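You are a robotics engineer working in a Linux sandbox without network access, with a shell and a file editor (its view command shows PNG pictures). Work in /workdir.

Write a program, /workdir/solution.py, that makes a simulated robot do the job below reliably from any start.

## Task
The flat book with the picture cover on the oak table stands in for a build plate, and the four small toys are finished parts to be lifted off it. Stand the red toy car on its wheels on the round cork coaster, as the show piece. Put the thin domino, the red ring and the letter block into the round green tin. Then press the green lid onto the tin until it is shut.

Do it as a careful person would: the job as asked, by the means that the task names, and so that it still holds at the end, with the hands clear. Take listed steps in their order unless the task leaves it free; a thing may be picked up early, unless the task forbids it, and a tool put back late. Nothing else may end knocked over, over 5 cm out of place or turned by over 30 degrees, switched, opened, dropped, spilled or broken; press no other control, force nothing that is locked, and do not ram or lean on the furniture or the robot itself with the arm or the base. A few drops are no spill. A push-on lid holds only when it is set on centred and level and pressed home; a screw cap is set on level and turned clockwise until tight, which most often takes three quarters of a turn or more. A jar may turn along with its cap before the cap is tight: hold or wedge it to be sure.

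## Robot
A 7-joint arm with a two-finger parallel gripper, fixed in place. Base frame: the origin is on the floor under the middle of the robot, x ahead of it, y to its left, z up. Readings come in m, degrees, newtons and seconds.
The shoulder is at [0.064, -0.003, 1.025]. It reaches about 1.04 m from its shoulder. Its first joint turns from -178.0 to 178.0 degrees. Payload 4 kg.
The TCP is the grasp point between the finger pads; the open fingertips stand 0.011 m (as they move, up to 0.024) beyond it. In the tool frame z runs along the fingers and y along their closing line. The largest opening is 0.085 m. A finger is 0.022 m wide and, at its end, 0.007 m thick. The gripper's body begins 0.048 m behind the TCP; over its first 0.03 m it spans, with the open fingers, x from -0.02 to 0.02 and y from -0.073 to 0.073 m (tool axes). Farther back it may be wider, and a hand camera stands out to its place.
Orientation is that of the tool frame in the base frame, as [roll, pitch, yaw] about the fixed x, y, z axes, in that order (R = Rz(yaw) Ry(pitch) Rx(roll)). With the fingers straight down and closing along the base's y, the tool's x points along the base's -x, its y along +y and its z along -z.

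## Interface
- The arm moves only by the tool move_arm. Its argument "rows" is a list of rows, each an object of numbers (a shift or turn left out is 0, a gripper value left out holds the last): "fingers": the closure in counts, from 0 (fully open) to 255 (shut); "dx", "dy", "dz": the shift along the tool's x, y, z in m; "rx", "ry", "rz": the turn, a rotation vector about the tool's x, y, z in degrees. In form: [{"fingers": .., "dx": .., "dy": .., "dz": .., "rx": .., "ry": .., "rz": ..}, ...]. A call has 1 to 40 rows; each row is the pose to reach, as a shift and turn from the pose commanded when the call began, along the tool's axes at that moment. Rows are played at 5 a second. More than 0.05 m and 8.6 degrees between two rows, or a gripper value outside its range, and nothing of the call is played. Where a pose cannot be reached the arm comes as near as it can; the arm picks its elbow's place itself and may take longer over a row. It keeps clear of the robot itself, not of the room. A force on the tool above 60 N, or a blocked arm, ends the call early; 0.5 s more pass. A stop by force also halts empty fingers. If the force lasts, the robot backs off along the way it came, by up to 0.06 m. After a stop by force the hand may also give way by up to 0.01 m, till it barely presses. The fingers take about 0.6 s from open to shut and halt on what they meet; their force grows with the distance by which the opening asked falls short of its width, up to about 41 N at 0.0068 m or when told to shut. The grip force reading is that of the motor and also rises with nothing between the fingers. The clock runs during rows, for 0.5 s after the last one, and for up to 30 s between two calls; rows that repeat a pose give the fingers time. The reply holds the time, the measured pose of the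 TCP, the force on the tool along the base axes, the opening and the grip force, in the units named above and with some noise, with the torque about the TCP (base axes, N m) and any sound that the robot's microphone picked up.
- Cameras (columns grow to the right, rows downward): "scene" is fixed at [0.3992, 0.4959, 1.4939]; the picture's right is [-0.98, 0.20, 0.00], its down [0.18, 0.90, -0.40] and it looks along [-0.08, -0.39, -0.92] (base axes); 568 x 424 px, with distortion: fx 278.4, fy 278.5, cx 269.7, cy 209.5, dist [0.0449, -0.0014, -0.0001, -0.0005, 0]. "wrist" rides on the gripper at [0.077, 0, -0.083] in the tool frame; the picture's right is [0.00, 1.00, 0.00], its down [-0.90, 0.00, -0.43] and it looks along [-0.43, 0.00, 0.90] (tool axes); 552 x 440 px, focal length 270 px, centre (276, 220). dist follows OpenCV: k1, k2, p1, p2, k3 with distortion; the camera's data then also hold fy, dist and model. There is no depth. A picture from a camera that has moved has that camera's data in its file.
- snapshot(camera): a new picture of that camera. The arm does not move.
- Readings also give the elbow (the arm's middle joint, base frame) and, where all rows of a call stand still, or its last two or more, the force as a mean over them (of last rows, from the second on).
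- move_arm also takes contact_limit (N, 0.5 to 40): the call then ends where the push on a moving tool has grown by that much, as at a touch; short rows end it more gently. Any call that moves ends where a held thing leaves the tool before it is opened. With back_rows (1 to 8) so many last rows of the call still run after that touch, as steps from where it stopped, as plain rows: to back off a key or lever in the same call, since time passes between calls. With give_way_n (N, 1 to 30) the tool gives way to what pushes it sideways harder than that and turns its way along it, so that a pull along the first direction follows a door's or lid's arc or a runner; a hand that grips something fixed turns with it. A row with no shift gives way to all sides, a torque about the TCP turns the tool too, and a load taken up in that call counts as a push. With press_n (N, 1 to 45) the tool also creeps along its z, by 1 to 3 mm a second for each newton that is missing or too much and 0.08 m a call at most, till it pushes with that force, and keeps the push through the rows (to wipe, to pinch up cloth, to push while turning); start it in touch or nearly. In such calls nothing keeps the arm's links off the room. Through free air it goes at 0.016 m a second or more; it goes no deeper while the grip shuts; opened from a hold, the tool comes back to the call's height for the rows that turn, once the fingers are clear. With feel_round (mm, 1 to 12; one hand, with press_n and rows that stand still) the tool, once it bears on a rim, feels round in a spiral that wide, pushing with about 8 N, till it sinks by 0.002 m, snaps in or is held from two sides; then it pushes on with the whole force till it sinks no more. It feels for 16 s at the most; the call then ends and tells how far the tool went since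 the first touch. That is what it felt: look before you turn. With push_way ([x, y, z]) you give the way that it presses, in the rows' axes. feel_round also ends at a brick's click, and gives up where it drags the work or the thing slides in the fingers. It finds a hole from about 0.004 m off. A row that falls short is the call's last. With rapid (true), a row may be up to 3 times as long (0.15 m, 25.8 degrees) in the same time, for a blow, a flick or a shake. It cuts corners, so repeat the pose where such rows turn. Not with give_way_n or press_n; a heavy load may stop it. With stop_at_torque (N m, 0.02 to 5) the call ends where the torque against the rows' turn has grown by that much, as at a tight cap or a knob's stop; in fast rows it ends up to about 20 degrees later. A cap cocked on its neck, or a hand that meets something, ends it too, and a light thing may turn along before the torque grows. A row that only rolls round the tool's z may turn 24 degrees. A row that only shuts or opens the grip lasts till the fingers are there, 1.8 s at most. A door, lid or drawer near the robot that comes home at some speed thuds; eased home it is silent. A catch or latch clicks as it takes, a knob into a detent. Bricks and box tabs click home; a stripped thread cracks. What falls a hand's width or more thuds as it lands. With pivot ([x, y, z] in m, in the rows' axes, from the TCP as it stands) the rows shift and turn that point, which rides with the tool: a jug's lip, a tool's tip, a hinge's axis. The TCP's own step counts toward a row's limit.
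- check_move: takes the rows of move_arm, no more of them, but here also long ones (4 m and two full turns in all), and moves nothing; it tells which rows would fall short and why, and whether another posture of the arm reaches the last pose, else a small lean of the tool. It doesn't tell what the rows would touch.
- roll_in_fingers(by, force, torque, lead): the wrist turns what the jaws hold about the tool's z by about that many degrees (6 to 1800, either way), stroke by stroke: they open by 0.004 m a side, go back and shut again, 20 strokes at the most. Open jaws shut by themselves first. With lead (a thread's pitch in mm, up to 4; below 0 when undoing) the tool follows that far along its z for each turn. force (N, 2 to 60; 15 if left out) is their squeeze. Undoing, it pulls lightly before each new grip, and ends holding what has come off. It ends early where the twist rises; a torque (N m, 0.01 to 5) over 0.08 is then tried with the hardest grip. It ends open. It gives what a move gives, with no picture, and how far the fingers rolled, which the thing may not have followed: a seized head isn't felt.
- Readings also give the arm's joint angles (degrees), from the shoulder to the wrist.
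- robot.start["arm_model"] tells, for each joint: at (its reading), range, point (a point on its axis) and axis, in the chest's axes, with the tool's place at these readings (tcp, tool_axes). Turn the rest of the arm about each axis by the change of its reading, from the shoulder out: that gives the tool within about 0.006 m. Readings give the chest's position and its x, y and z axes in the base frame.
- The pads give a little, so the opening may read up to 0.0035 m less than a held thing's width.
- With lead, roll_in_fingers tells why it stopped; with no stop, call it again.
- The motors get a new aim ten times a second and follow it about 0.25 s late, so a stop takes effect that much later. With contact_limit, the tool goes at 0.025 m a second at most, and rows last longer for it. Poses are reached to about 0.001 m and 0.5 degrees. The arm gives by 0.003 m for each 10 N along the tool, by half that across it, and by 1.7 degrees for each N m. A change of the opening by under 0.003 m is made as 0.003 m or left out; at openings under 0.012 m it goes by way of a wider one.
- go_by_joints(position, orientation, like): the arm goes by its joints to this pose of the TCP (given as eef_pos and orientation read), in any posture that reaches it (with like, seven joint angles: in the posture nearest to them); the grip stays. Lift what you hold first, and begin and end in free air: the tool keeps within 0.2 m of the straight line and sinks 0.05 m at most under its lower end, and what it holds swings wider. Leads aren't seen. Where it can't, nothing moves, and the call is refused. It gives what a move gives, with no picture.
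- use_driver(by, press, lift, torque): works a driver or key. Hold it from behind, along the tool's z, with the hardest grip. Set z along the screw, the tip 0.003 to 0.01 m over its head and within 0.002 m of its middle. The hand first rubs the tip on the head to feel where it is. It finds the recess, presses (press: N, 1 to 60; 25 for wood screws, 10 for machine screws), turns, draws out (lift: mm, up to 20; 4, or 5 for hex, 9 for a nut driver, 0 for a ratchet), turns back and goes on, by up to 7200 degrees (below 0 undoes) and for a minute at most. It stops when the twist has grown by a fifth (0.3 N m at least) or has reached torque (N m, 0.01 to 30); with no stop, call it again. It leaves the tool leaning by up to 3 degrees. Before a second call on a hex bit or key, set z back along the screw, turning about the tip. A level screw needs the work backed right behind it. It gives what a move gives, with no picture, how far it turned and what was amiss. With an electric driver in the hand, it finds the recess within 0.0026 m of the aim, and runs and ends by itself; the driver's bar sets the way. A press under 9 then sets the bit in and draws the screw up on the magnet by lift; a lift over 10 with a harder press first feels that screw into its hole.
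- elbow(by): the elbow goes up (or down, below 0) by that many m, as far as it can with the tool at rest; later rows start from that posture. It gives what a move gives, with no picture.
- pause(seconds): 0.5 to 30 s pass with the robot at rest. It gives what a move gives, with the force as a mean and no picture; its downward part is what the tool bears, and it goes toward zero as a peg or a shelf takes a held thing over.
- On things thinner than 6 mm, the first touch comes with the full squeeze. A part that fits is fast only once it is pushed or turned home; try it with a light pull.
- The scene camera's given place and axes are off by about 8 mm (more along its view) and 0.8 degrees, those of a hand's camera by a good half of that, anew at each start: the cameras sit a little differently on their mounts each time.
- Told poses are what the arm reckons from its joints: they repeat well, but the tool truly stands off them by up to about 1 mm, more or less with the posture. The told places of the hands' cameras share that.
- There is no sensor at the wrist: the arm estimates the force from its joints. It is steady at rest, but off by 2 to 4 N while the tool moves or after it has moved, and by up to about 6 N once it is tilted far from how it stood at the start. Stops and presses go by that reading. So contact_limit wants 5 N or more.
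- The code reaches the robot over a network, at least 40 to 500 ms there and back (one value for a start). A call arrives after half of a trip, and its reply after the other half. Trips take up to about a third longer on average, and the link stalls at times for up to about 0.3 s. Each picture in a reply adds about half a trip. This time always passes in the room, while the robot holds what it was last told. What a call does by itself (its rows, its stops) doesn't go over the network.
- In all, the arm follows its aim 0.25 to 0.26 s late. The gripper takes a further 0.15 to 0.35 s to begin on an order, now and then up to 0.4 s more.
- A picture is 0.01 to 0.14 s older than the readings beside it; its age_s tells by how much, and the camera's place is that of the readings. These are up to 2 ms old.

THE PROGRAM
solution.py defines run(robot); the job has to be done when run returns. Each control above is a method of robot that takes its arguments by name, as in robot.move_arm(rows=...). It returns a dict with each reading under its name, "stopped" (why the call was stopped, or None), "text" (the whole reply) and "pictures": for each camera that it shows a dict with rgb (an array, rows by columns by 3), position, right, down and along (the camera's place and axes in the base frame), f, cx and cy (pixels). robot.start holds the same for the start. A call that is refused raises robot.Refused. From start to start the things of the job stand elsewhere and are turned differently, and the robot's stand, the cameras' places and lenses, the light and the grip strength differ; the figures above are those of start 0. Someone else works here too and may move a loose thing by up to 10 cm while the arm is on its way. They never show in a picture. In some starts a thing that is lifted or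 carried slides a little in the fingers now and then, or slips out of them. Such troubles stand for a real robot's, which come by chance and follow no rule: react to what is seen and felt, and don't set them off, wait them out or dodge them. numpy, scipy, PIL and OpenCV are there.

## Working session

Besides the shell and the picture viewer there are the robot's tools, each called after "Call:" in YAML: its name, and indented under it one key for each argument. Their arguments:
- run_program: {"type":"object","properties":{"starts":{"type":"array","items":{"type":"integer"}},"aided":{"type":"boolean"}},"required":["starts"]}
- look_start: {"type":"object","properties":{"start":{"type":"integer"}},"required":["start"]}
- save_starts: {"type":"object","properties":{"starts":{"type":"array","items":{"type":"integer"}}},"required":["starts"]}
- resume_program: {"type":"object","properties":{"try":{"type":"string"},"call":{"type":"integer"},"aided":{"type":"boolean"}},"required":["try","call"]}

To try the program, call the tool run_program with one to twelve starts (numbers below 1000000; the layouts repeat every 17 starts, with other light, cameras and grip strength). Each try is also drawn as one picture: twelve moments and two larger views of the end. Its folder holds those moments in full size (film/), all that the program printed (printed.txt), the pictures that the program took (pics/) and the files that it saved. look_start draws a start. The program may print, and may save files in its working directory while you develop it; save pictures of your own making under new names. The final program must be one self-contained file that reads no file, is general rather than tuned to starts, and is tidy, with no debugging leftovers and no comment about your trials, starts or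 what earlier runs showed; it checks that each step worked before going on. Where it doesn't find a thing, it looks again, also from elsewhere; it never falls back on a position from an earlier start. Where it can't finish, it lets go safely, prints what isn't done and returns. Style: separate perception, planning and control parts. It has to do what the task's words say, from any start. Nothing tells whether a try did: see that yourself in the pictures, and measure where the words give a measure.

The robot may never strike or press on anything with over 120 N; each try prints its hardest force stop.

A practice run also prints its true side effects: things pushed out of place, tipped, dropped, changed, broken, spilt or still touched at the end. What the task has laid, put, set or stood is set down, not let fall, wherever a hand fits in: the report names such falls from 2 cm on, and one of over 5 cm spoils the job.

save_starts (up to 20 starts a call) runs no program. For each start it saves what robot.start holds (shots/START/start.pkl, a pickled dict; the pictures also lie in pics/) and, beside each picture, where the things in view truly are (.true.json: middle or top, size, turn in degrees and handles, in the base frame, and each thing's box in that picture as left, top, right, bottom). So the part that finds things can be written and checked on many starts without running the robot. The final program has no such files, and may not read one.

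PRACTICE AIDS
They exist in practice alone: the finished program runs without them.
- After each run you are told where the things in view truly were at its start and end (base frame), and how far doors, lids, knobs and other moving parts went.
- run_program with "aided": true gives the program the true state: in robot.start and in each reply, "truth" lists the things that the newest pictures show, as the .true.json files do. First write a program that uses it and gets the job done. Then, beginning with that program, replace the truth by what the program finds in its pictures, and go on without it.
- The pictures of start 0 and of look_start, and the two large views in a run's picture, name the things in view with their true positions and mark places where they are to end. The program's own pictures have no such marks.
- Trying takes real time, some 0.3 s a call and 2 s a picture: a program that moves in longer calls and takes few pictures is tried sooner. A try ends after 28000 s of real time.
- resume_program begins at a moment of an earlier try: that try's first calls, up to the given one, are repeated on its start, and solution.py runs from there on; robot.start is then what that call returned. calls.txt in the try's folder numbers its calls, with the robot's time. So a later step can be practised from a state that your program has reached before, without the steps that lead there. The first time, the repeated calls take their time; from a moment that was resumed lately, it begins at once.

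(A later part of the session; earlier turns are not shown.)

View /workdir/dev/v.png

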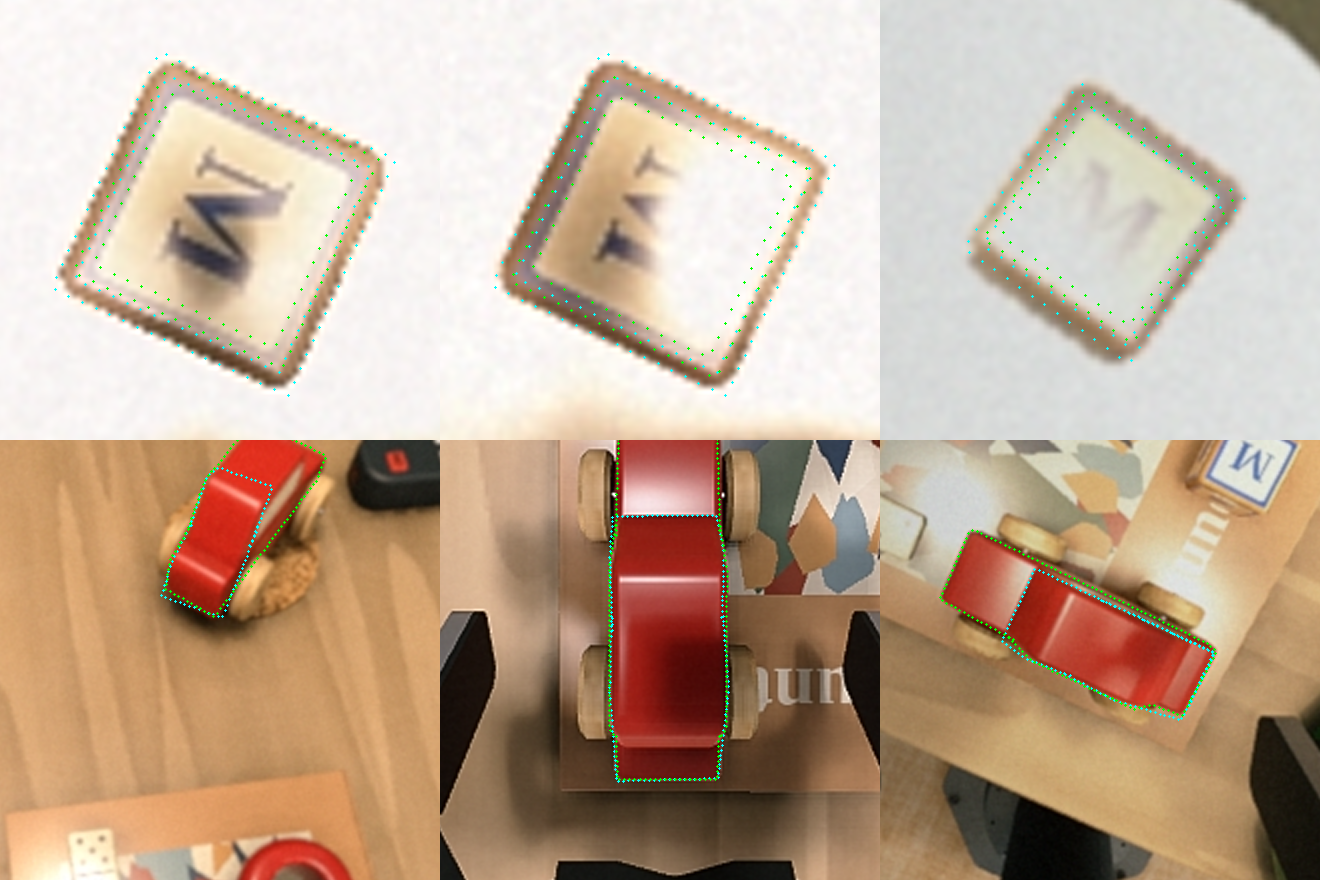

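```bash
cd /workdir && wc -l src/*.py && cat src/a_head.py src/b_perc.py
```

```text
  132 src/a_head.py
  557 src/b_perc.py
  266 src/c_plan.py
  124 src/d_ctrl.py
  349 src/e_job.py
 1428 total
"""Stand the toy car on the coaster, put the other toys into the tin and press the lid on.

The file has four parts: perception (pictures to poses), planning (poses to hand poses and
paths), control (the arm's calls) and the job, which ties them together and checks each step.
Lengths are in metres, angles in degrees, and poses in the robot's base frame.
"""

import itertools
import re
from contextlib import suppress
from dataclasses import dataclass, replace
from functools import cached_property, partial

import cv2
import numpy as np
from scipy import fft, ndimage
from scipy.optimize import least_squares
from scipy.spatial.transform import Rotation

# ======================================================================================
# Geometry
# ======================================================================================

UP = np.array([0.0, 0.0, 1.0])
TABLE_TOP = 0.76
FULL_OPENING = 0.085


def bearing(vector):
    """The direction of a vector seen from above."""
    return float(np.degrees(np.arctan2(vector[1], vector[0])))


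def level_vector(heading):
    return np.array([np.cos(np.radians(heading)), np.sin(np.radians(heading)), 0.0])


def level_distance(a, b):
    return float(np.hypot(a[0] - b[0], a[1] - b[1]))


def wrapped(angle, period=360.0):
    return (angle + period / 2) % period - period / 2


def at_height(point, z):
    return np.array([point[0], point[1], z])


def turn(axis, angle):
    return Rotation.from_euler(axis, angle, degrees=True).as_matrix()


def circle(radius, z=0.0, centre=(0.0, 0.0), count=72):
    angles = np.linspace(0.0, 2 * np.pi, count, endpoint=False)
    return np.column_stack([centre[0] + radius * np.cos(angles),
                            centre[1] + radius * np.sin(angles), np.full(count, z)])


def rectangle(length, width, z=0.0):
    return np.array([(a * length / 2, b * width / 2, z)
                     for a, b in ((1, 1), (-1, 1), (-1, -1), (1, -1))])


def fingertip_reach(opening):
    """How far the fingertips stand beyond the TCP: they swing forward as they shut."""
    swing = 0.0376 - (FULL_OPENING - opening) / 2
    return 0.011 + 0.92 * (np.sqrt(0.0571 ** 2 - swing ** 2) - 0.043)


def finger_parts(opening):
    """The corners of the convex bodies that enclose the fingers, in the tool's frame."""
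    gap, tip = opening / 2, fingertip_reach(opening)
    pad = [(0.0125, gap - 0.001, tip + 0.001), (0.0125, gap + 0.009, tip + 0.001),
           (0.0125, gap - 0.001, tip - 0.04), (0.0125, gap + 0.017, tip - 0.035)]
    links = [(0.016, gap - 0.003, tip - 0.036), (0.016, gap + 0.036, tip - 0.045),
             (0.02, 0.0, -0.05), (0.02, 0.075, -0.06), (0.02, 0.0, -0.08)]
    return [np.array([(face * x, side * y, z) for x, y, z in part for face in (-1, 1)])
            for part in (pad, links) for side in (-1, 1)]


@dataclass(frozen=True, eq=False)
class Pose:
    position: np.ndarray
    axes: np.ndarray

    @classmethod
    def level(cls, position, yaw=0.0):
        return cls(np.array(position, float), turn("z", yaw))

    @classmethod
    def of_tool(cls, readings):
        axes = Rotation.from_euler("xyz", readings["orientation"], degrees=True).as_matrix()
        return cls(np.array(readings["eef_pos"], float), axes)

    @classmethod
    def of_camera(cls, picture):
        axes = np.column_stack([picture["right"], picture["down"], picture["along"]])
        return cls(np.array(picture["position"], float), Rotation.from_matrix(axes).as_matrix())

    @property
    def yaw(self):
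        return bearing(self.axes[:, 0])

    @property
    def tilt(self):
        return float(np.degrees(np.arccos(min(1.0, abs(self.axes[2, 2])))))

    def apply(self, points):
        return np.asarray(points) @ self.axes.T + self.position

    def inverse(self):
        return Pose(-self.axes.T @ self.position, self.axes.T)

    def shifted(self, shift):
        return Pose(self.position + shift, self.axes)

    def raised(self, by):
        return self.shifted(by * UP)

    def angle_to(self, other):
        return float(np.degrees(Rotation.from_matrix(self.axes.T @ other.axes).magnitude()))

    def nudged(self, change):
        """Shifted by change[:3] and turned about its origin by change[3:] (radians)."""
        return Pose(self.position + change[:3],
                    Rotation.from_rotvec(change[3:]).as_matrix() @ self.axes)

    def __matmul__(self, other):
        return Pose(self.apply(other.position), self.axes @ other.axes)


# ======================================================================================
# Perception
# ======================================================================================

class View:
    """A picture of the wrist camera, with the geometry to go between it and the room."""

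    def __init__(self, picture, tool, opening, mount_error):
        self.rgb = np.asarray(picture["rgb"], np.uint8)
        self.told = Pose.of_camera(picture)
        self.focal = np.array([picture["f"], picture.get("fy", picture["f"])], float)
        self.middle = np.array([picture["cx"], picture["cy"]], float)
        self.fingers = [tool.apply(part) for part in finger_parts(opening)]
        self.remount(mount_error)

    def remount(self, mount_error):
        """Take the camera to sit off its told place by this shift and turn."""
        self.camera = self.told @ Pose.level(np.zeros(3)).nudged(mount_error)
        self.clear = np.ones(self.rgb.shape[:2], np.uint8)
        for part in self.fingers:
            self.hide(part)

    def project(self, points):
        local = (np.asarray(points) - self.camera.position) @ self.camera.axes
        return local[..., :2] / np.maximum(local[..., 2:], 1e-3) * self.focal + self.middle

    def on_level(self, pixels, z):
        """Where the rays through these pixels meet the level plane at height z."""
        flat = (np.asarray(pixels, float) - self.middle) / self.focal
        rays = np.concatenate([flat, np.ones_like(flat[..., :1])], -1) @ self.camera.axes.T
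        reach = (z - self.camera.position[2]) / np.minimum(rays[..., 2:], -0.05)
        return self.camera.position + reach * rays

    def field(self):
        """The middle of the part of the table that is in view, and how far that part reaches."""
        middle = self.on_level(self.middle, TABLE_TOP)
        return middle, float(np.linalg.norm(middle - self.camera.position))

    def pixel_size(self, point):
        depth = (point - self.camera.position) @ self.camera.axes[:, 2]
        return max(depth, 0.02) / self.focal[0]

    def hide(self, points):
        """Mark what lies behind the convex body with these corners as not to be seen."""
        corners = np.clip(self.project(points), -5000, 5000).round().astype(np.int32)
        cv2.fillConvexPoly(self.clear, cv2.convexHull(corners), 0)

    def is_clear(self, pixels):
        return sample(self.clear, pixels, cv2.INTER_NEAREST) > 0

    def read(self, channel, points):
        """A channel's values at these points of the room, NaN where they can't be seen."""
        pixels = self.project(points)
        return np.where(self.is_clear(pixels), sample(getattr(self, channel), pixels), np.nan)

    @cached_property
    def _logs(self):
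        return np.log(cv2.GaussianBlur(self.rgb.astype(np.float32), (0, 0), 0.6) + 14.0)

    @cached_property
    def brightness(self):
        return self._logs.mean(axis=2)

    @property
    def usual_brightness(self):
        return float(np.median(self.brightness[self.clear > 0]))

    @cached_property
    def red_light(self):
        return self._logs[..., 0].copy()

    @cached_property
    def redness(self):
        return self._logs[..., 0] - self._logs[..., 1]

    @cached_property
    def red_paint(self):
        """From 0 on wood and paper to 1 on red paint, whatever the shading."""
        return np.clip((self.redness - 0.3) / 0.55, 0.0, 1.0)

    @cached_property
    def green_paint(self):
        return np.clip((0.15 - self.redness) / 0.5, 0.0, 1.0)

    @cached_property
    def blueness(self):
        return self._logs[..., 2] - self._logs[..., 0]

    @cached_property
    def colour(self):
        return np.dstack([self.brightness, 2.0 * self.redness, self.blueness])


def sample(image, pixels, interpolation=cv2.INTER_LINEAR):
    """An image's values at a list or a grid of pixel places; 0 outside of it."""
    grid = np.asarray(pixels, np.float32)
    if grid.ndim == 2:
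        return sample(image, grid[None], interpolation)[0]
    return cv2.remap(image, np.ascontiguousarray(grid), None, interpolation)


def ray_meeting(first, first_pixels, second, second_pixels):
    """The heights at which pairs of rays come closest, and the level gaps that remain there."""
    low, high = ((first.on_level(first_pixels, z) - second.on_level(second_pixels, z))[:, :2]
                 for z in (0.0, 1.0))
    slope = high - low
    heights = -np.sum(low * slope, axis=1) / (np.sum(slope * slope, axis=1) + 1e-12)
    return heights, low + heights[:, None] * slope


def matched_details(views):
    """For pairs of views, the pixels of details near the table's top that both show."""
    sift = cv2.SIFT_create(nfeatures=1500, contrastThreshold=0.015)
    details = []
    for view in views:
        keys, descriptors = sift.detectAndCompute(
            cv2.cvtColor(view.rgb, cv2.COLOR_RGB2GRAY),
            cv2.erode(view.clear, np.ones((15, 15), np.uint8)))
        if len(keys) >= 10:
            details.append((view, np.array([key.pt for key in keys]) - 0.25, descriptors))
    pairs = []
    for (one, one_at, one_looks), (two, two_at, two_looks) in itertools.combinations(details, 2):
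        matches = [best for best, rival in cv2.BFMatcher().knnMatch(one_looks, two_looks, k=2)
                   if best.distance < 0.8 * rival.distance]
        one_at = one_at[[match.queryIdx for match in matches]]
        two_at = two_at[[match.trainIdx for match in matches]]
        heights, gaps = ray_meeting(one, one_at, two, two_at)
        sound = (np.linalg.norm(gaps, axis=1) < 0.02) & (abs(heights - TABLE_TOP) < 0.07)
        if sound.sum() >= 8:
            pairs.append((one, one_at[sound], two, two_at[sound]))
    return pairs


def estimate_mount_error(views):
    """How the camera truly sits on the hand, as a shift and a turn from its told place.

    It is the place for which the rays to one detail from different views meet best.
    Also returns the number of matched details that it rests on.
    """
    pairs = matched_details(views)

    def misses(mount_error):
        for view in views:
            view.remount(mount_error)
        gaps = [ray_meeting(*pair)[1].ravel() / 0.001 * min(1.0, np.sqrt(40 / len(pair[1])))
                for pair in pairs]
        return np.concatenate(gaps + [mount_error[:3] / 0.004, mount_error[3:] / 0.008])

    mount_error = least_squares(misses, np.zeros(6), loss="cauchy", x_scale=0.001).x
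    misses(mount_error)
    return mount_error, sum(len(pair[1]) for pair in pairs)


# How far a fit may stray from its guess: shifts along x, y, z and turns (radians) about them.
ON_TABLE = np.array([0.02, 0.02, 0.0005, 1e-4, 1e-4, 0.3])
LYING_LEVEL = np.array([0.02, 0.02, 0.006, 1e-4, 1e-4, 0.3])
NEARLY_LEVEL = np.array([0.02, 0.02, 0.01, 0.05, 0.05, 0.3])
PROPPED_UP = np.array([0.02, 0.02, 0.01, 0.3, 0.3, 0.3])


class Shape:
    """What a thing looks like. Its origin is the middle of its foot, x runs along its length."""

    name = ""
    radius = 0.0            # of the upright cylinder that holds it
    height = 0.0
    channel = "colour"      # the channel of a view in which its edges show best
    edge_step = 0.06        # the least change of that channel that counts as an edge
    plan = ()               # convex outlines in one level plane, to find it from above
    bodies = ()             # convex bodies whose silhouettes give its exact pose
    polarities = ()         # per body 1 if the channel falls outward, -1 if it rises; () if either
    bodies_merge = False    # whether they form one silhouette together
    other_looks = ()        # the shapes that it shows when it lies otherwise
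    yaws = (0,)             # the turns that look different from above
    rests = (0.008,)        # about how high over the table its foot may be
    freedom = LYING_LEVEL
    may_be_propped = False  # whether to reckon with its resting aslant on something
    cell = 0.001            # the resolution at which to search for it
    slack = 0.0007          # how far off its outline an edge may lie
    least_support = 0.55    # the part of its visible outline that has to show as an edge
    least_seen = 0.5        # the part of its outline that has to be in sight

    @property
    def envelope(self):
        """The corners of a convex body that holds it."""
        return np.vstack([circle(self.radius, z, count=24) for z in (0.0, self.height)])

    def has_its_look(self, view, pose):
        raise NotImplementedError


def typical(values, percentile=50):
    """The median, or another percentile, of the values that could be seen."""
    values = values[np.isfinite(values)]
    return float(np.percentile(values, percentile)) if len(values) >= 3 else np.nan


def spread(values):
    return typical(values, 85) - typical(values, 15)


class Car(Shape):
    name = "toy car"
    radius, height = 0.066, 0.062
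    channel, edge_step, polarities = "red_paint", 0.25, (1, 1)
    plan = (rectangle(0.116, 0.036, 0.04),)
    bodies = tuple(
        np.array([(x, side * 0.0168, z) for x, z in profile for side in (-1, 1)])
        for profile in (
            [(-0.0612, 0.013), (-0.0612, 0.033), (-0.0445, 0.039), (0.0255, 0.039),
             (0.0612, 0.028), (0.0612, 0.013)],
            [(-0.0445, 0.039), (-0.0335, 0.0603), (0.0125, 0.0603), (0.0255, 0.039)]))
    bodies_merge = True
    envelope = np.vstack([rectangle(0.11, 0.066, z) for z in (0.0, 0.034)] + list(bodies))
    wheels = rectangle(0.072, 0.049)
    yaws = range(0, 180, 6)
    may_be_propped = True
    cell = 0.002
    least_support = 0.5

    def has_its_look(self, view, pose):
        spine = [(x, y, 0.04) for x in np.linspace(-0.05, 0.05, 11) for y in (-0.008, 0, 0.008)]
        return typical(view.read("red_paint", pose.apply(spine)), 45) > 0.3


class Ring(Shape):
    name = "red ring"
    radius, height = 0.029, 0.022
    channel, edge_step, polarities = "red_paint", 0.25, (1,)
    plan = (circle(0.0284, 0.013), circle(0.014, 0.013))
    bodies = (np.vstack([circle(0.0204 + 0.008 * np.cos(a), 0.011 + 0.0105 * np.sin(a), count=48)
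                         for a in np.radians(np.arange(-75, 76, 15))]),)
    cell = 0.0015

    def has_its_look(self, view, pose):
        wall = view.read("redness", pose.apply(circle(0.022, 0.016, count=24)))
        return typical(wall, 75) > 0.6 and typical(wall, 25) > 0.25


class DominoBack(Shape):
    """The domino when it lies face down: a plain, cream oblong."""
< truncated lines 381-391 >
... brightness = (
            view.read(channel, face) for channel in ("redness", "blueness", "brightness"))
        return (-0.06 < typical(redness) < 0.14 and -0.45 < typical(blueness) < 0.02
                and spread(blueness) < 0.17 and spread(brightness) < 0.3
                and typical(brightness, 5) > view.usual_brightness - 0.3)


class Domino(Shape):
    name = "domino"
    radius, height = DominoBack.radius, DominoBack.height
    other_looks = (DominoBack(),)
    pips = np.array([(0.0113, 0.0), (0.0057, 0.0056), (0.0057, -0.0056), (0.0169, 0.0056),
                     (0.0169, -0.0056), (-0.0066, -0.0056), (-0.0178, 0.0056)]) * [1, -1]
    channel, edge_step, polarities = "brightness", 0.04, (1,) + (-1,) * len(pips)
    plan = (rectangle(0.047, 0.0232, height), *(circle(0.0017, 0.008, pip, 12) for pip in pips))
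    bodies = plan
    yaws = range(0, 360, 6)
    least_support = 0.42

    def has_its_look(self, view, pose):
        depths = [typical(view.read("brightness", pose.apply(circle(0.004, self.height, pip, 8))))
                  - view.read("brightness", pose.apply([(*pip, self.height)]))[0]
                  for pip in self.pips]
        return np.sum(np.array(depths) > 0.07) >= 6


class Block(Shape):
    name = "letter block"
    radius, height = 0.024, 0.034
    channel, edge_step, polarities = "red_light", 0.04, (-1, 1)
    plan = (rectangle(0.0294, 0.0294, height), rectangle(0.0254, 0.0254, height))
    bodies = plan
    yaws = range(0, 90, 6)
    rests = (0.002, 0.015)
    least_support = 0.62

    def has_its_look(self, view, pose):
        """Each of its faces has a dark frame round a cream field."""
        contrasts = []
        for yaw in (0, 90, 180, 270):
            side = pose @ Pose.level(np.zeros(3), yaw)
            frame, field = (side.apply([(x, y, self.height) for y in np.linspace(-0.008, 0.008, 7)])
                            for x in (0.0137, 0.0102))
            contrasts.append(typical(view.read("red_light", field) - view.read("red_light", frame)))
        hue = typical(view.read("redness", pose.apply(circle(0.0102, self.height))))
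        return np.sum(np.array(contrasts) > 0.12) >= 3 and -0.08 < hue < 0.3


class Coaster(Shape):
    name = "coaster"
    radius, height = 0.05, 0.006
    plan = (circle(radius, height),)
    bodies = plan
    rests, freedom = (0.0,), ON_TABLE
    cell, slack = 0.002, 0.0015
    least_support, least_seen = 0.65, 0.25

    def has_its_look(self, view, pose):
        """Cork is speckled, but all of one hue, and more orange than the wood round it."""
        rings = [pose.apply(circle(r, self.height, count=round(r * 1800)))
                 for r in np.arange(0.02, 0.046, 0.005)]
        speckle = typical(np.concatenate([abs(np.diff(view.read("brightness", r))) for r in rings]))
        cork = view.read("blueness", np.vstack(rings))
        wood = view.read("blueness", pose.apply(circle(0.063)))
        return (speckle > 0.018 and 0.1 < typical(view.read("redness", np.vstack(rings))) < 0.6
                and spread(cork) < 0.35 and typical(cork) < typical(wood) - 0.07)


class Tin(Shape):
    name = "tin"
    radius, height = 0.098, 0.085
    floor, wall = 0.004, 0.003
    plan = (circle(0.097, height, count=144),)
    bodies = plan
    rests, freedom = (0.0,), ON_TABLE
    cell, slack = 0.002, 0.0018
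    least_support, least_seen = 0.62, 0.4

    def has_its_look(self, view, pose):
        """Its inside is bare, grey metal."""
        inside = pose.apply(np.vstack([circle(r, self.height) for r in (0.06, 0.075, 0.09)]))
        shade = typical(view.read("brightness", inside)) - view.usual_brightness
        return -0.25 < typical(view.read("redness", inside), 70) < 0.18 and shade > -1.0


class Lid(Shape):
    name = "lid"
    radius, height = 0.101, 0.034
    top = 0.015
    channel, edge_step, polarities = "green_paint", 0.2, (1,)
    plan = (circle(0.1, 0.013),)
    bodies = (np.vstack([circle(r, z, count=144)
                         for r, z in ((0.1, 0.0), (0.1, 0.0127), (0.0987, top))]),)
    seat = 0.072    # the height of its foot over the tin's, when it is on
    rests, freedom = (0.0, seat + 0.005), NEARLY_LEVEL
    may_be_propped = True
    cell, slack = 0.002, 0.0015
    least_seen = 0.4

    def has_its_look(self, view, pose):
        face = np.vstack([circle(r, self.top) for r in (0.04, 0.06, 0.08)])
        return typical(view.read("redness", pose.apply(face))) < -0.25


CAR, RING, DOMINO, BLOCK = Car(), Ring(), Domino(), Block()
COASTER, TIN, LID = Coaster(), Tin(), Lid()


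@dataclass(frozen=True, eq=False)
class Sighting:
    pose: Pose
    support: float   # the part of the visible outline that shows as an edge
    seen: float      # the part of the outline that is in sight


def walk_outline(corners, spacing):
    """Points along a convex hull in a plane: corner pairs, the mix between them, and normals."""
    order = cv2.convexHull(corners.astype(np.float32), returnPoints=False).ravel()
    following = np.roll(order, -1)
    sides = corners[following] - corners[order]
    lengths = np.linalg.norm(sides, axis=1) + 1e-9
    ends = np.cumsum(lengths)
    count = int(np.clip(ends[-1] / spacing, 6, 400))
    way = (np.arange(count) + 0.5) * ends[-1] / count
    side = np.searchsorted(ends, way)
    mix = (1.0 - (ends[side] - way) / lengths[side])[:, None]
    normals = sides[side][:, ::-1] * [1, -1] / lengths[side, None]
    return order[side], following[side], mix, normals


def silhouette(shape, pose, view):
    """Points of a shape (in its own frame) that lie on its outline, and their pixel normals."""
    corners = [view.project(pose.apply(body)) for body in shape.bodies]
    points, normals = [], []
    for index, body in enumerate(shape.bodies):
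        start, end, mix, outward = walk_outline(corners[index], 2.5)
        along = body[start] * (1 - mix) + body[end] * mix
        outside = np.ones(len(along), bool)
        if shape.bodies_merge:
            probes = view.project(pose.apply(along)) + outward
            for other in corners[:index] + corners[index + 1:]:
                hull = cv2.convexHull(other.astype(np.float32))
                outside &= [cv2.pointPolygonTest(hull, tuple(p), False) < 0 for p in probes]
        points.append(along[outside])
        normals.append(outward[outside] * (shape.polarities[index] if shape.polarities else 1))
    return np.vstack(points), np.vstack(normals)


def edge_offsets(shape, view, pixels, normals, span):
    """How far along each normal the likeliest edge lies, in pixels; NaN where there is none."""
    steps = np.arange(-span - 1.5, span + 1.6, 0.5)
    lines = pixels[:, None] + steps[None, :, None] * normals[:, None]
    across = normals[:, None, ::-1] * [1, -1]
    profile = np.atleast_3d(sum(sample(getattr(view, shape.channel), lines + side * across)
                                for side in (-1, 0, 1)) / 3)
    change = profile[:, :-4] - profile[:, 4:]
    strength = change[..., 0] if shape.polarities else np.linalg.norm(change, axis=2)
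    clear = view.is_clear(lines)
    before, middle, after = strength[:, :-2], strength[:, 1:-1], strength[:, 2:]
    is_edge = (middle >= before) & (middle > after) & (middle > shape.edge_step)
    is_edge &= clear[:, :-6] & clear[:, 6:]
    places = steps[3:-3]
    merit = np.where(is_edge, middle * np.exp(-0.5 * (places / (0.7 * span)) ** 2), 0.0)
    rows, best = np.arange(len(pixels)), merit.argmax(axis=1)
    bend = (before - 2 * middle + after)[rows, best]
    fine = 0.25 * (before - after)[rows, best] / np.minimum(bend, -1e-6)
    return np.where(is_edge[rows, best], places[best] + fine, np.nan)


def outline_edges(shape, pose, view, span):
    """The outline's points in sight, their normals, their edges' offsets, and the part in sight."""
    points, normals = silhouette(shape, pose, view)
    pixels = view.project(pose.apply(points))
    seen = view.is_clear(pixels - 2 * normals) & view.is_clear(pixels + 2 * normals)
    offsets = edge_offsets(shape, view, pixels, normals, span)
    return points[seen], normals[seen], offsets[seen], seen.mean()


def fit(shape, guess, views, freedom, doubt=0.004):
    """Move a guessed pose until the shape's outline lies on edges in all of these views.

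    Blur and glare make an outline look wider or narrower, so each view's swell is fitted too.
    """
    leeway = np.concatenate([freedom, np.full(len(views), 0.5)])
    change = np.zeros(len(leeway))
    for shrink in (1.0, 1.0, 0.5, 0.25, 0.0):
        pose, ties = guess.nudged(change[:6]), []
        for view in views:
            span = max(2.0, round(min(shrink * doubt / view.pixel_size(pose.position), 40.0)))
            points, normals, offsets, _ = outline_edges(shape, pose, view, span)
            found = np.isfinite(offsets)
            points, normals = points[found], normals[found]
            aims = np.sum(view.project(pose.apply(points)) * normals, axis=1) + offsets[found]
            ties.append((view, points, normals, aims, 0.3 * span))
        count = sum(len(tie[1]) for tie in ties)
        if count < 10:
            break

        def misses(trial):
            moved, parts = guess.nudged(trial[:6]), [trial / leeway]
            for (view, points, normals, aims, scale), swell in zip(ties, trial[6:]):
                miss = np.sum(view.project(moved.apply(points)) * normals, axis=1) + swell - aims
                softened = np.sign(miss) * scale * np.sqrt(np.log1p((miss / scale) ** 2))
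                parts.append(softened * np.sqrt(80.0 * len(views) / count))
            return np.concatenate(parts)

        change = least_squares(misses, change, x_scale=leeway, max_nfev=15).x
    pose = guess.nudged(change[:6])
    tolerance = max(1.1, shape.slack / views[-1].pixel_size(pose.apply(shape.plan[0][0])))
    _, _, offsets, seen = outline_edges(shape, pose, views[-1], max(3.0, round(tolerance + 1.5)))
    on_edge = abs(offsets - np.clip(change[-1], -1.0, 1.0)) < tolerance
    return Sighting(pose, float(on_edge.mean()) if len(on_edge) else 0.0, seen)


def fit_resting(shape, guess, views, doubt=0.004):
    """Fit a shape as it usually lies, or else aslant, where that fits clearly better."""
    usual = fit(shape, Pose.level(guess.position, guess.yaw), views, shape.freedom, doubt)
    if guess.tilt > 1:
        starts = [guess]
    elif shape.may_be_propped and 0.2 < usual.support < 0.75:
        middle = Pose.level(shape.height / 2 * UP)
        starts = [usual.pose @ middle @ Pose(np.zeros(3), turn("x", roll)) @ middle.inverse()
                  for roll in (-15, 0, 15)]
    else:
        return usual
    aslant = max((fit(shape, start, views, PROPPED_UP, doubt) for start in starts),
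                 key=lambda sighting: sighting.support)
    return aslant if aslant.support > usual.support + 0.15 else usual


def outline_shows(shape, sighting):
    return sighting.support >= shape.least_support and sighting.seen >= shape.least_seen


def edge_directions(image, edge_step):
    """Per pixel a complex number with twice the edge's direction, of size 1 at a clear edge."""
    image = cv2.GaussianBlur(image, (0, 0), 0.7)
    slope = np.atleast_3d(cv2.Sobel(image, cv2.CV_32F, 1, 0) + 1j * cv2.Sobel(image, cv2.CV_32F, 0, 1))
    return (slope ** 2).sum(axis=2) / ((abs(slope) ** 2).sum(axis=2) + (2.5 * edge_step) ** 2)


def plan_template(shape, yaw, size):
    """The shape's plan as edge directions round pixel (0, 0), and the weight of each pixel."""
    directions, weights = np.zeros((size, size), np.complex64), np.zeros((size, size), np.float32)
    for outline in shape.plan:
        corners = (outline @ turn("z", yaw).T)[:, :2] / shape.cell
        start, end, mix, normals = walk_outline(corners, 0.7)
        columns, rows = (corners[start] * (1 - mix) + corners[end] * mix).round().astype(int).T
        np.add.at(directions, (rows, columns), (normals[:, 0] + 1j * normals[:, 1]) ** 2)
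        np.add.at(weights, (rows, columns), 1.0)
    return directions / weights.sum(), weights / weights.sum()


def propose(shape, view, foot, within, count=3):
    """Rough poses within a distance of foot, where the plan matches the view seen from above."""
    size = fft.next_fast_len(int(2 * (within + shape.radius) / shape.cell) + 4)
    offsets = np.stack(np.meshgrid(*[(np.arange(size) - size // 2) * shape.cell] * 2), axis=-1)
    plane = np.dstack([offsets + foot[:2], np.full((size, size), foot[2] + shape.plan[0][0, 2])])
    pixels = view.project(plane)
    clear = cv2.erode(view.is_clear(pixels).astype(np.uint8), np.ones((5, 5))).astype(np.float32)
    field = edge_directions(sample(getattr(view, shape.channel), pixels), shape.edge_step)
    field, clear = fft.fft2((field * clear).astype(np.complex64)), fft.rfft2(clear)
    best, best_yaw = np.zeros((size, size)), np.zeros((size, size))
    for yaw in shape.yaws:
        directions, weights = plan_template(shape, yaw, size)
        match = fft.ifft2(field * fft.fft2(directions).conj()).real
        seen = fft.irfft2(clear * fft.rfft2(weights).conj(), (size, size))
        score = np.where(seen > 0.8 * shape.least_seen, match / np.sqrt(np.maximum(seen, 0.1)), 0.0)
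        best_yaw[score > best] = yaw
        best = np.maximum(best, score)
    best[np.linalg.norm(offsets, axis=-1) > within] = 0.0
    is_peak = (best == ndimage.maximum_filter(best, int(0.02 / shape.cell))) & (best > 0.15)
    peaks = sorted(zip(*np.nonzero(is_peak)), key=lambda peak: -best[peak])
    return [Pose.level(at_height(plane[peak], foot[2]), best_yaw[peak]) for peak in peaks[:count]]


def candidates(shape, view, near=None, within=None):
    """Sightings within a distance of a place, or else anywhere in view, credible or not."""
    if near is None:
        near, within = view.field()
    guesses = [guess for rest in shape.rests
               for guess in propose(shape, view, at_height(near, TABLE_TOP + rest), within)]
    if shape is CAR:
        guesses += [guess @ Pose.level(np.zeros(3), 180) for guess in guesses]
    doubt = 0.012 if shape in (CAR, LID) else 2.5 * shape.cell
    return [fit_resting(shape, guess, [view], doubt) for guess in guesses]


def find(shape, views, near=None, within=None):
    """The pose of a shape as one of these views shows it best, or None."""
    for look in (shape, *shape.other_looks):
        sightings = [sighting for view in views for sighting in candidates(look, view, near, within)
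                     if outline_shows(look, sighting) and look.has_its_look(view, sighting.pose)]
        if sightings:
            return max(sightings, key=lambda sighting: sighting.support * sighting.seen ** 0.3).pose
    return None


def refine(shape, pose, views):
    """The pose near this one that fits all of these views at once, or None."""
    for look in (shape, *shape.other_looks):
        sighting = fit_resting(look, pose, views)
        if outline_shows(look, sighting):
            return sighting.pose
    return None
```

```bash
cd /workdir && cat src/c_plan.py src/d_ctrl.py
```

```text
# ======================================================================================
# Planning
# ======================================================================================

CLUTTER_TOP = TABLE_TOP + 0.035   # flat things that lie about stay under this height
CAMERA_LEAN = 25                  # the lean of the hand at which its camera looks straight down
FINGER_HALF_WIDTH = 0.011
HAND_HANG, HAND_GIRTH = 0.025, 0.09   # how far the empty hand reaches under and round the TCP
HAND_BACK = np.vstack([circle(0.045, z, count=12) for z in (-0.08, -0.12, -0.16)]
                      + [rectangle(0.03, 0.08, -0.068) + [0.08, 0.0, 0.0]])


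@dataclass(frozen=True)
class Hold:
    """How the fingers take a thing. Heights count from its foot."""
    width: float
    play: float         # by how much the fingers open wider than that
    height: float       # where the pads are to hold it
    tips: float         # how far down the shut fingertips reach
    period: float       # the turn after which it offers the same grip
    length: float = 0.0     # of the gripped sides, if it may be taken askew and swing into line
    release: float = 0.012  # by how much the fingers open to let it go


HOLDS = {
    CAR: Hold(width=0.036, play=0.034, height=0.036, tips=0.023, period=180, release=0.025),
    DOMINO: Hold(width=0.024, play=0.02, height=0.004, tips=0.001, period=180, length=0.022),
    RING: Hold(width=0.058, play=0.02, height=0.011, tips=0.003, period=15),
    BLOCK: Hold(width=0.034, play=0.02, height=0.017, tips=0.008, period=90, length=0.034),
    LID: Hold(width=0.021, play=0.024, height=0.029, tips=LID.top + 0.003, period=15,
              release=0.025),
}

# Each toy's usual place in the tin: its direction from the tin's middle, and its distance.
SLOTS = {DOMINO: (0, 0.045), RING: (120, 0.033), BLOCK: (240, 0.045)}


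@dataclass(frozen=True, eq=False)
class Grasp:
    tool: Pose
    opening: float


def hand_pose(position, heading, lean=0.0):
    """The tool with its fingers down, its camera toward heading and its tips swung that way."""
    return Pose(np.array(position, float), turn("z", heading) @ turn("x", 180) @ turn("y", lean))


def heading_of(tool):
    return bearing(tool.axes[:, 1]) + 90.0


def hand_clearance(grasp, obstacles):
    """The least gap between the hand and the upright cylinders round these things."""
    points = np.vstack([HAND_BACK] + [(part[:, None] + part[None]).reshape(-1, 3) / 2
                                      for part in finger_parts(grasp.opening)])
    points, least = grasp.tool.apply(points), np.inf
    for shape, pose in obstacles.items():
        beside = np.linalg.norm((points - pose.position)[:, :2], axis=1) - shape.radius
        if shape is TIN and level_distance(grasp.tool.position, pose.position) < TIN.radius:
            beside = -beside - TIN.wall
        above = points[:, 2] - pose.position[2] - shape.height
        least = min(least, np.maximum(beside, above).min())
    return least


def route(start, goal, obstacles, hang, girth):
    """Poses that lead up, over whatever stands between, and down to the goal.

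    hang and girth tell how far the hand and its load reach under and round the TCP.
    """
    if level_distance(start.position, goal.position) < 0.012 and start.angle_to(goal) < 10:
        return [goal]
    line = np.linspace(start.position, goal.position, 40)
    tops = [pose.position[2] + shape.height for shape, pose in obstacles.items()
            if min(level_distance(point, pose.position) for point in line) < shape.radius + girth]
    cruise = max(tops + [CLUTTER_TOP]) + hang + 0.018
    return [end.raised(max(0.0, cruise - end.position[2])) for end in (start, goal)] + [goal]


def is_same_place(shape, one, other):
    """Whether two sightings show a thing that has stayed where it was."""
    period = HOLDS[shape].period if shape in (CAR, DOMINO, BLOCK) else 1.0
    return (level_distance(one.position, other.position) < 0.007
            and abs(wrapped(one.yaw - other.yaw, period)) < 7.0)


def stands_on_coaster(car, coaster):
    """Whether the car is level with all four wheels on the cork."""
    farthest = max(level_distance(wheel, coaster.position) for wheel in car.apply(CAR.wheels))
    rise = car.position[2] - coaster.position[2] - COASTER.height
    return farthest < COASTER.radius - 0.002 and abs(rise) < 0.008 and car.tilt < 8


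def lies_in_tin(toy, tin):
    return (level_distance(toy.position, tin.position) < TIN.radius - 0.008
            and toy.position[2] < tin.position[2] + TIN.height - 0.02)


def covers(lid, tin):
    return level_distance(lid.position, tin.position) < LID.radius + TIN.radius - 0.02


def sits_on_tin(lid, tin):
    return (level_distance(lid.position, tin.position) < 0.008 and lid.tilt < 2.5
            and abs(lid.position[2] - tin.position[2] - LID.seat) < 0.005)


class Planner:
    """Chooses hand poses that this arm can reach."""

    def __init__(self, start):
        model = start["arm_model"]
        base, shoulder, elbow, wrist = (np.array(model["point"][joint]) for joint in (0, 1, 3, 5))
        self.shoulder = at_height(base, shoulder[2]) + start["chest position"]
        self.upper_arm, self.forearm = (np.linalg.norm(elbow - end) for end in (shoulder, wrist))
        self.hand_length = np.linalg.norm(wrist - model["tcp"])
        self.camera = Pose.of_tool(start).inverse() @ Pose.of_camera(start["pictures"]["wrist"])

    def azimuth(self, point):
        return bearing(point - self.shoulder)

    def wrist(self, tool):
        return tool.position - self.hand_length * tool.axes[:, 2]

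    def overreach(self, tool):
        """How much farther from the shoulder the wrist would have to be than it can."""
        span = self.upper_arm + self.forearm - 0.015
        return max(0.0, np.linalg.norm(self.wrist(tool) - self.shoulder) - span)

    def is_cramped(self, tool):
        """Whether the elbow would be folded tight, or the upper arm stand nearly upright."""
        wrist = self.wrist(tool)
        elbow = self.shoulder + self.upper_arm * turn("z", self.azimuth(wrist)) @ turn("y", 10) @ UP
        return (np.linalg.norm(wrist - elbow) < self.forearm
                or np.linalg.norm(wrist - self.shoulder) < 0.8 * self.forearm)

    def swing(self, start, goal):
        """The turn about the vertical between two tool poses, the way that the wrist allows."""
        start, goal = (self.azimuth(tool.position)
                       + wrapped(heading_of(tool) - self.azimuth(tool.position))
                       for tool in (start, goal))
        return goal - start

    def steps(self, start, goal, pace):
        """Poses on the straight way to the goal, one for each row of the arm."""
        swing, shift = self.swing(start, goal), goal.position - start.position
        rest = Rotation.from_matrix((turn("z", swing) @ start.axes).T @ goal.axes)
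        angle = abs(swing) + np.degrees(rest.magnitude())
        count = int(np.ceil(max(np.linalg.norm(shift) / pace, angle / 7.5, 1)))
        return [Pose(start.position + part * shift, turn("z", part * swing) @ start.axes
                     @ Rotation.from_rotvec(part * rest.as_rotvec()).as_matrix())
                for part in np.arange(1, count + 1) / count]

    def viewpoint(self, target, distance, swing=0.0, lean=CAMERA_LEAN):
        """The tool pose whose camera looks at a point, leaning more or less to suit the arm."""
        for _ in range(7):
            tool = hand_pose(np.zeros(3), self.azimuth(target) + swing, lean)
            camera = tool @ self.camera
            tool = tool.shifted(target - distance * camera.axes[:, 2] - camera.position)
            if self.overreach(tool):
                lean, swing = min(lean + 5, 55), 0.7 * swing
            elif self.is_cramped(tool):
                lean = max(lean - 5, 0)
        return tool

    def resting_pose(self, toward):
        """A pose high over the table, well within reach, in the direction of a point."""
        heading = self.azimuth(toward)
        return hand_pose(self.table_point(heading, 0.48) + 0.34 * UP, heading, 10)

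    def table_point(self, azimuth, distance):
        return at_height(self.shoulder + distance * level_vector(azimuth), TABLE_TOP)

    def overviews(self):
        return [self.viewpoint(self.table_point(azimuth, 0.54), 0.45, lean=29)
                for azimuth in (-20, 15, 50)]

    def calibration_views(self, target):
        return [self.viewpoint(target, 0.27, swing, lean)
                for swing, lean in ((-75, 25), (-5, 0), (70, 40))]

    def search_views(self, shape, last_seen):
        """Viewpoints over a thing's last place, then round that place, then all over the table."""
        grid = [self.table_point(azimuth, distance)
                for azimuth in range(-30, 71, 25) for distance in (0.38, 0.66)]
        views = []
        if last_seen is not None:
            top = last_seen.position + shape.height * UP
            outward = self.azimuth(top)
            views = [self.viewpoint(top, 0.21), self.viewpoint(top, 0.27, 40, 40),
                     self.viewpoint(top, 0.27, -40, 10)]
            views += [self.viewpoint(top + 0.09 * level_vector(outward + side), 0.28)
                      for side in (180, 90, -90)]
            grid.sort(key=lambda point: level_distance(point, top))
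        return views + [self.viewpoint(point + shape.height * UP, 0.31) for point in grid]

    def lean_to_reach(self, point):
        """The least lean with which the car can be set down here, even if the place shifts."""
        heading = self.azimuth(point)
        farther = point + 0.09 * level_vector(heading) + 0.07 * UP
        return next((lean for lean in range(CAMERA_LEAN, 50, 5)
                     if not self.overreach(hand_pose(farther, heading, lean))), 50)

    def grasp(self, shape, pose, obstacles, least_lean, heading_now, failed_headings):
        """The best way to take a thing: within reach, clear of its neighbours, and not askew."""
        hold, outward = HOLDS[shape], self.azimuth(pose.position)
        first = outward if shape in (RING, LID) else pose.yaw
        skews = (0, -15, 15, -30, 30) if hold.length else (0,)
        choices = []
        for turns, skew, extra_lean in itertools.product(
                np.arange(0, 360, hold.period), skews, (-20, -10, 0, 5, 10, 15, 25)):
            heading, lean = first + turns + skew, least_lean + extra_lean
            if abs(wrapped(heading - outward)) > 125 or lean > 55 or 0 <= lean < least_lean:
                continue
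            grasp = Grasp(pose @ grip_on(hold, heading - pose.yaw, lean),
                          hold.width + hold.play + hold.length * abs(np.sin(np.radians(skew))))
            cost = (1000 * max(0.0, 0.005 - hand_clearance(grasp, obstacles))
                    + 3000 * self.overreach(grasp.tool.raised(0.11))
                    + 0.25 * (abs(skew) + abs(extra_lean))
                    + 0.02 * abs(wrapped(heading - outward))
                    + 0.01 * abs(wrapped(heading - heading_now))
                    + sum(8 for failed in failed_headings if abs(wrapped(heading - failed)) < 12))
            choices.append((cost, grasp))
        return min(choices, key=lambda choice: choice[0])[1]

    def set_down_pose(self, foot, grip, swing=0.0):
        """The tool pose, facing away from the robot, that stands a held thing level on a point.

        grip is the thing's pose in the tool's frame.
        """
        yaw = self.azimuth(foot) + swing - heading_of(grip.inverse())
        return Pose.level(foot, yaw) @ grip.inverse()

    def slot_pose(self, toy, tin, grip, contents):
        """The tool pose that rests a held toy on a free place in the tin, clear of the wall.

        contents holds the poses of the toys in it, counted from the middle of its foot.
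        """
        usual, distance = SLOTS[toy]
        taken = {other: pose.shifted(tin.position) for other, pose in contents.items()}
        choices = []
        for step, flip in itertools.product(range(-180, 180, 15), (0, 180)):
            direction = self.azimuth(tin.position) + usual + step
            foot = tin.position + distance * level_vector(direction) + TIN.floor * UP
            swing = wrapped(direction + flip - self.azimuth(foot))
            if abs(swing) > 100:
                continue
            tool = self.set_down_pose(foot, grip, swing)
            letting_go = Grasp(tool, HOLDS[toy].width + HOLDS[toy].release)
            overlaps = [max(0.0, toy.radius + other.radius - level_distance(foot, pose.position))
                        for other, pose in taken.items()]
            cost = (1000 * max(0.0, 0.002 - hand_clearance(letting_go, taken | {TIN: tin}))
                    + 1000 * np.linalg.norm(overlaps) + 0.02 * abs(step) + 0.01 * abs(swing))
            choices.append((cost, tool))
        return min(choices, key=lambda choice: choice[0])[1]


def grip_on(hold, heading, lean):
    """The tool's pose in the frame of the thing that it holds."""
    tool = hand_pose(hold.height * UP, heading, lean)
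    sine, cosine = np.sin(np.radians(lean)), np.cos(np.radians(lean))
    to_tips = (hold.height - hold.tips - FINGER_HALF_WIDTH * abs(sine)) / cosine
    return tool.shifted((to_tips - fingertip_reach(hold.width)) * tool.axes[:, 2])


# ======================================================================================
# Control
# ======================================================================================

# Paces, as the way of one row.
BRISK, STEADY, CAREFUL, CREEPING = 0.04, 0.022, 0.005, 0.001
# How near a move has to come to its goal.
ROUGHLY, EXACTLY = 0.004, 0.0012


class Setback(Exception):
    """Something went otherwise than planned, so the step has to be taken up anew."""


class Slip(Setback):
    """The held thing has left the fingers."""


class OutOfReach(Setback):
    """The arm has come as near as it can, which is not near enough."""


class Arm:
    """The robot's calls, with poses in the base frame and a watch on the grip."""

    def __init__(self, robot, planner):
        self.robot, self.planner = robot, planner
        self.readings = robot.start
        self.held_width = None
        self.heard_snap = False     # whether a push fit has snapped home, and not popped off since

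    @property
    def tool(self):
        return Pose.of_tool(self.readings)

    @property
    def opening(self):
        return self.readings["width"]

    @property
    def is_wound_up(self):
        """Whether the shoulder has wound round so far that its joints may run to their ends."""
        _, forward_lean, twist, *_ = self.readings["joint angles"]
        return forward_lean < 0 or abs(twist) > 55

    def picture(self):
        return self.robot.snapshot(camera="wrist")["pictures"]["wrist"]

    def _call(self, control, **arguments):
        """Use one of the robot's controls; returns why it stopped early, if it did."""
        try:
            self.readings = control(**arguments)
        except self.robot.Refused as refusal:
            raise Setback(f"the arm refused a move ({refusal})") from refusal
        for sound in re.findall(r"\b(snap|pop)\b", self.readings["text"]):
            self.heard_snap = sound == "snap"
        stopped = self.readings["stopped"] or ""
        if self.held_width and ("left the tool" in stopped or self.opening < self.held_width / 2):
            self.held_width = None
            raise Slip("the thing slipped out of the fingers")
        return stopped

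    def _play(self, goal, pace, **options):
        """Go straight to the goal; returns why the arm stopped on the way, if it did."""
        poses = self.planner.steps(self.tool, goal, pace)
        per_call = 39 if self.tool.angle_to(poses[0]) < 4 else 22    # under half a turn
        for first in range(0, len(poses), per_call):
            back = self.tool.inverse()
            rows = [as_row(back @ pose) for pose in poses[first:first + per_call]]
            stopped = self._call(self.robot.move_arm, rows=rows + rows[-1:], **options)
            if stopped:
                return stopped
        return ""

    def unfold(self, tool):
        """Go to a pose in free air by the joints, elbow up and wrist untwisted."""
        angles = Rotation.from_matrix(tool.axes).as_euler("xyz", degrees=True)
        posture = [self.planner.azimuth(tool.position), 10, 0, 95, 0, 60, 0]
        self._call(self.robot.go_by_joints, position=tool.position.tolist(),
                   orientation=angles.tolist(), like=posture)

    def move(self, goal, pace, tolerance=ROUGHLY):
        """Go straight to a pose through free air."""
        for _ in range(3):
            miss = np.linalg.norm(goal.position - self.tool.position)
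            if miss < tolerance and self.tool.angle_to(goal) < 800 * tolerance:
                return
            stopped = self._play(goal, pace)
            if stopped:
                raise Setback(f"the arm was stopped ({stopped})")
        if np.linalg.norm(goal.position - self.tool.position) > 0.01:
            raise OutOfReach("the arm can't reach there")

    def feel_toward(self, goal, pace, force):
        """Go straight to a pose unless something is in the way; returns whether it touched."""
        return bool(self._play(goal, pace, contact_limit=force))

    def _set_fingers(self, opening):
        counts = float(np.clip(255 * (1 - opening / FULL_OPENING), 0, 255))
        self._call(self.robot.move_arm, rows=[{"fingers": counts}] * 2)

    def open(self, opening):
        self.held_width = None
        if abs(opening - self.opening) > 0.003:
            self._set_fingers(opening)

    def grip(self, width):
        """Shut the fingers; returns whether they now hold a thing of that width."""
        self._set_fingers(0.0)
        self.held_width = width if abs(self.opening - width) < 0.005 else None
        return self.held_width is not None

    def press_down(self, force, **options):
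        """Push straight down with a force."""
        way = self.tool.axes.T @ -UP
        self._call(self.robot.move_arm, rows=[{}] * 10, press_n=force, push_way=way.tolist(),
                   **options)


def as_row(change):
    turned = Rotation.from_matrix(change.axes).as_rotvec(degrees=True)
    return dict(zip(("dx", "dy", "dz", "rx", "ry", "rz"), [*change.position.tolist(), *turned.tolist()]))
```

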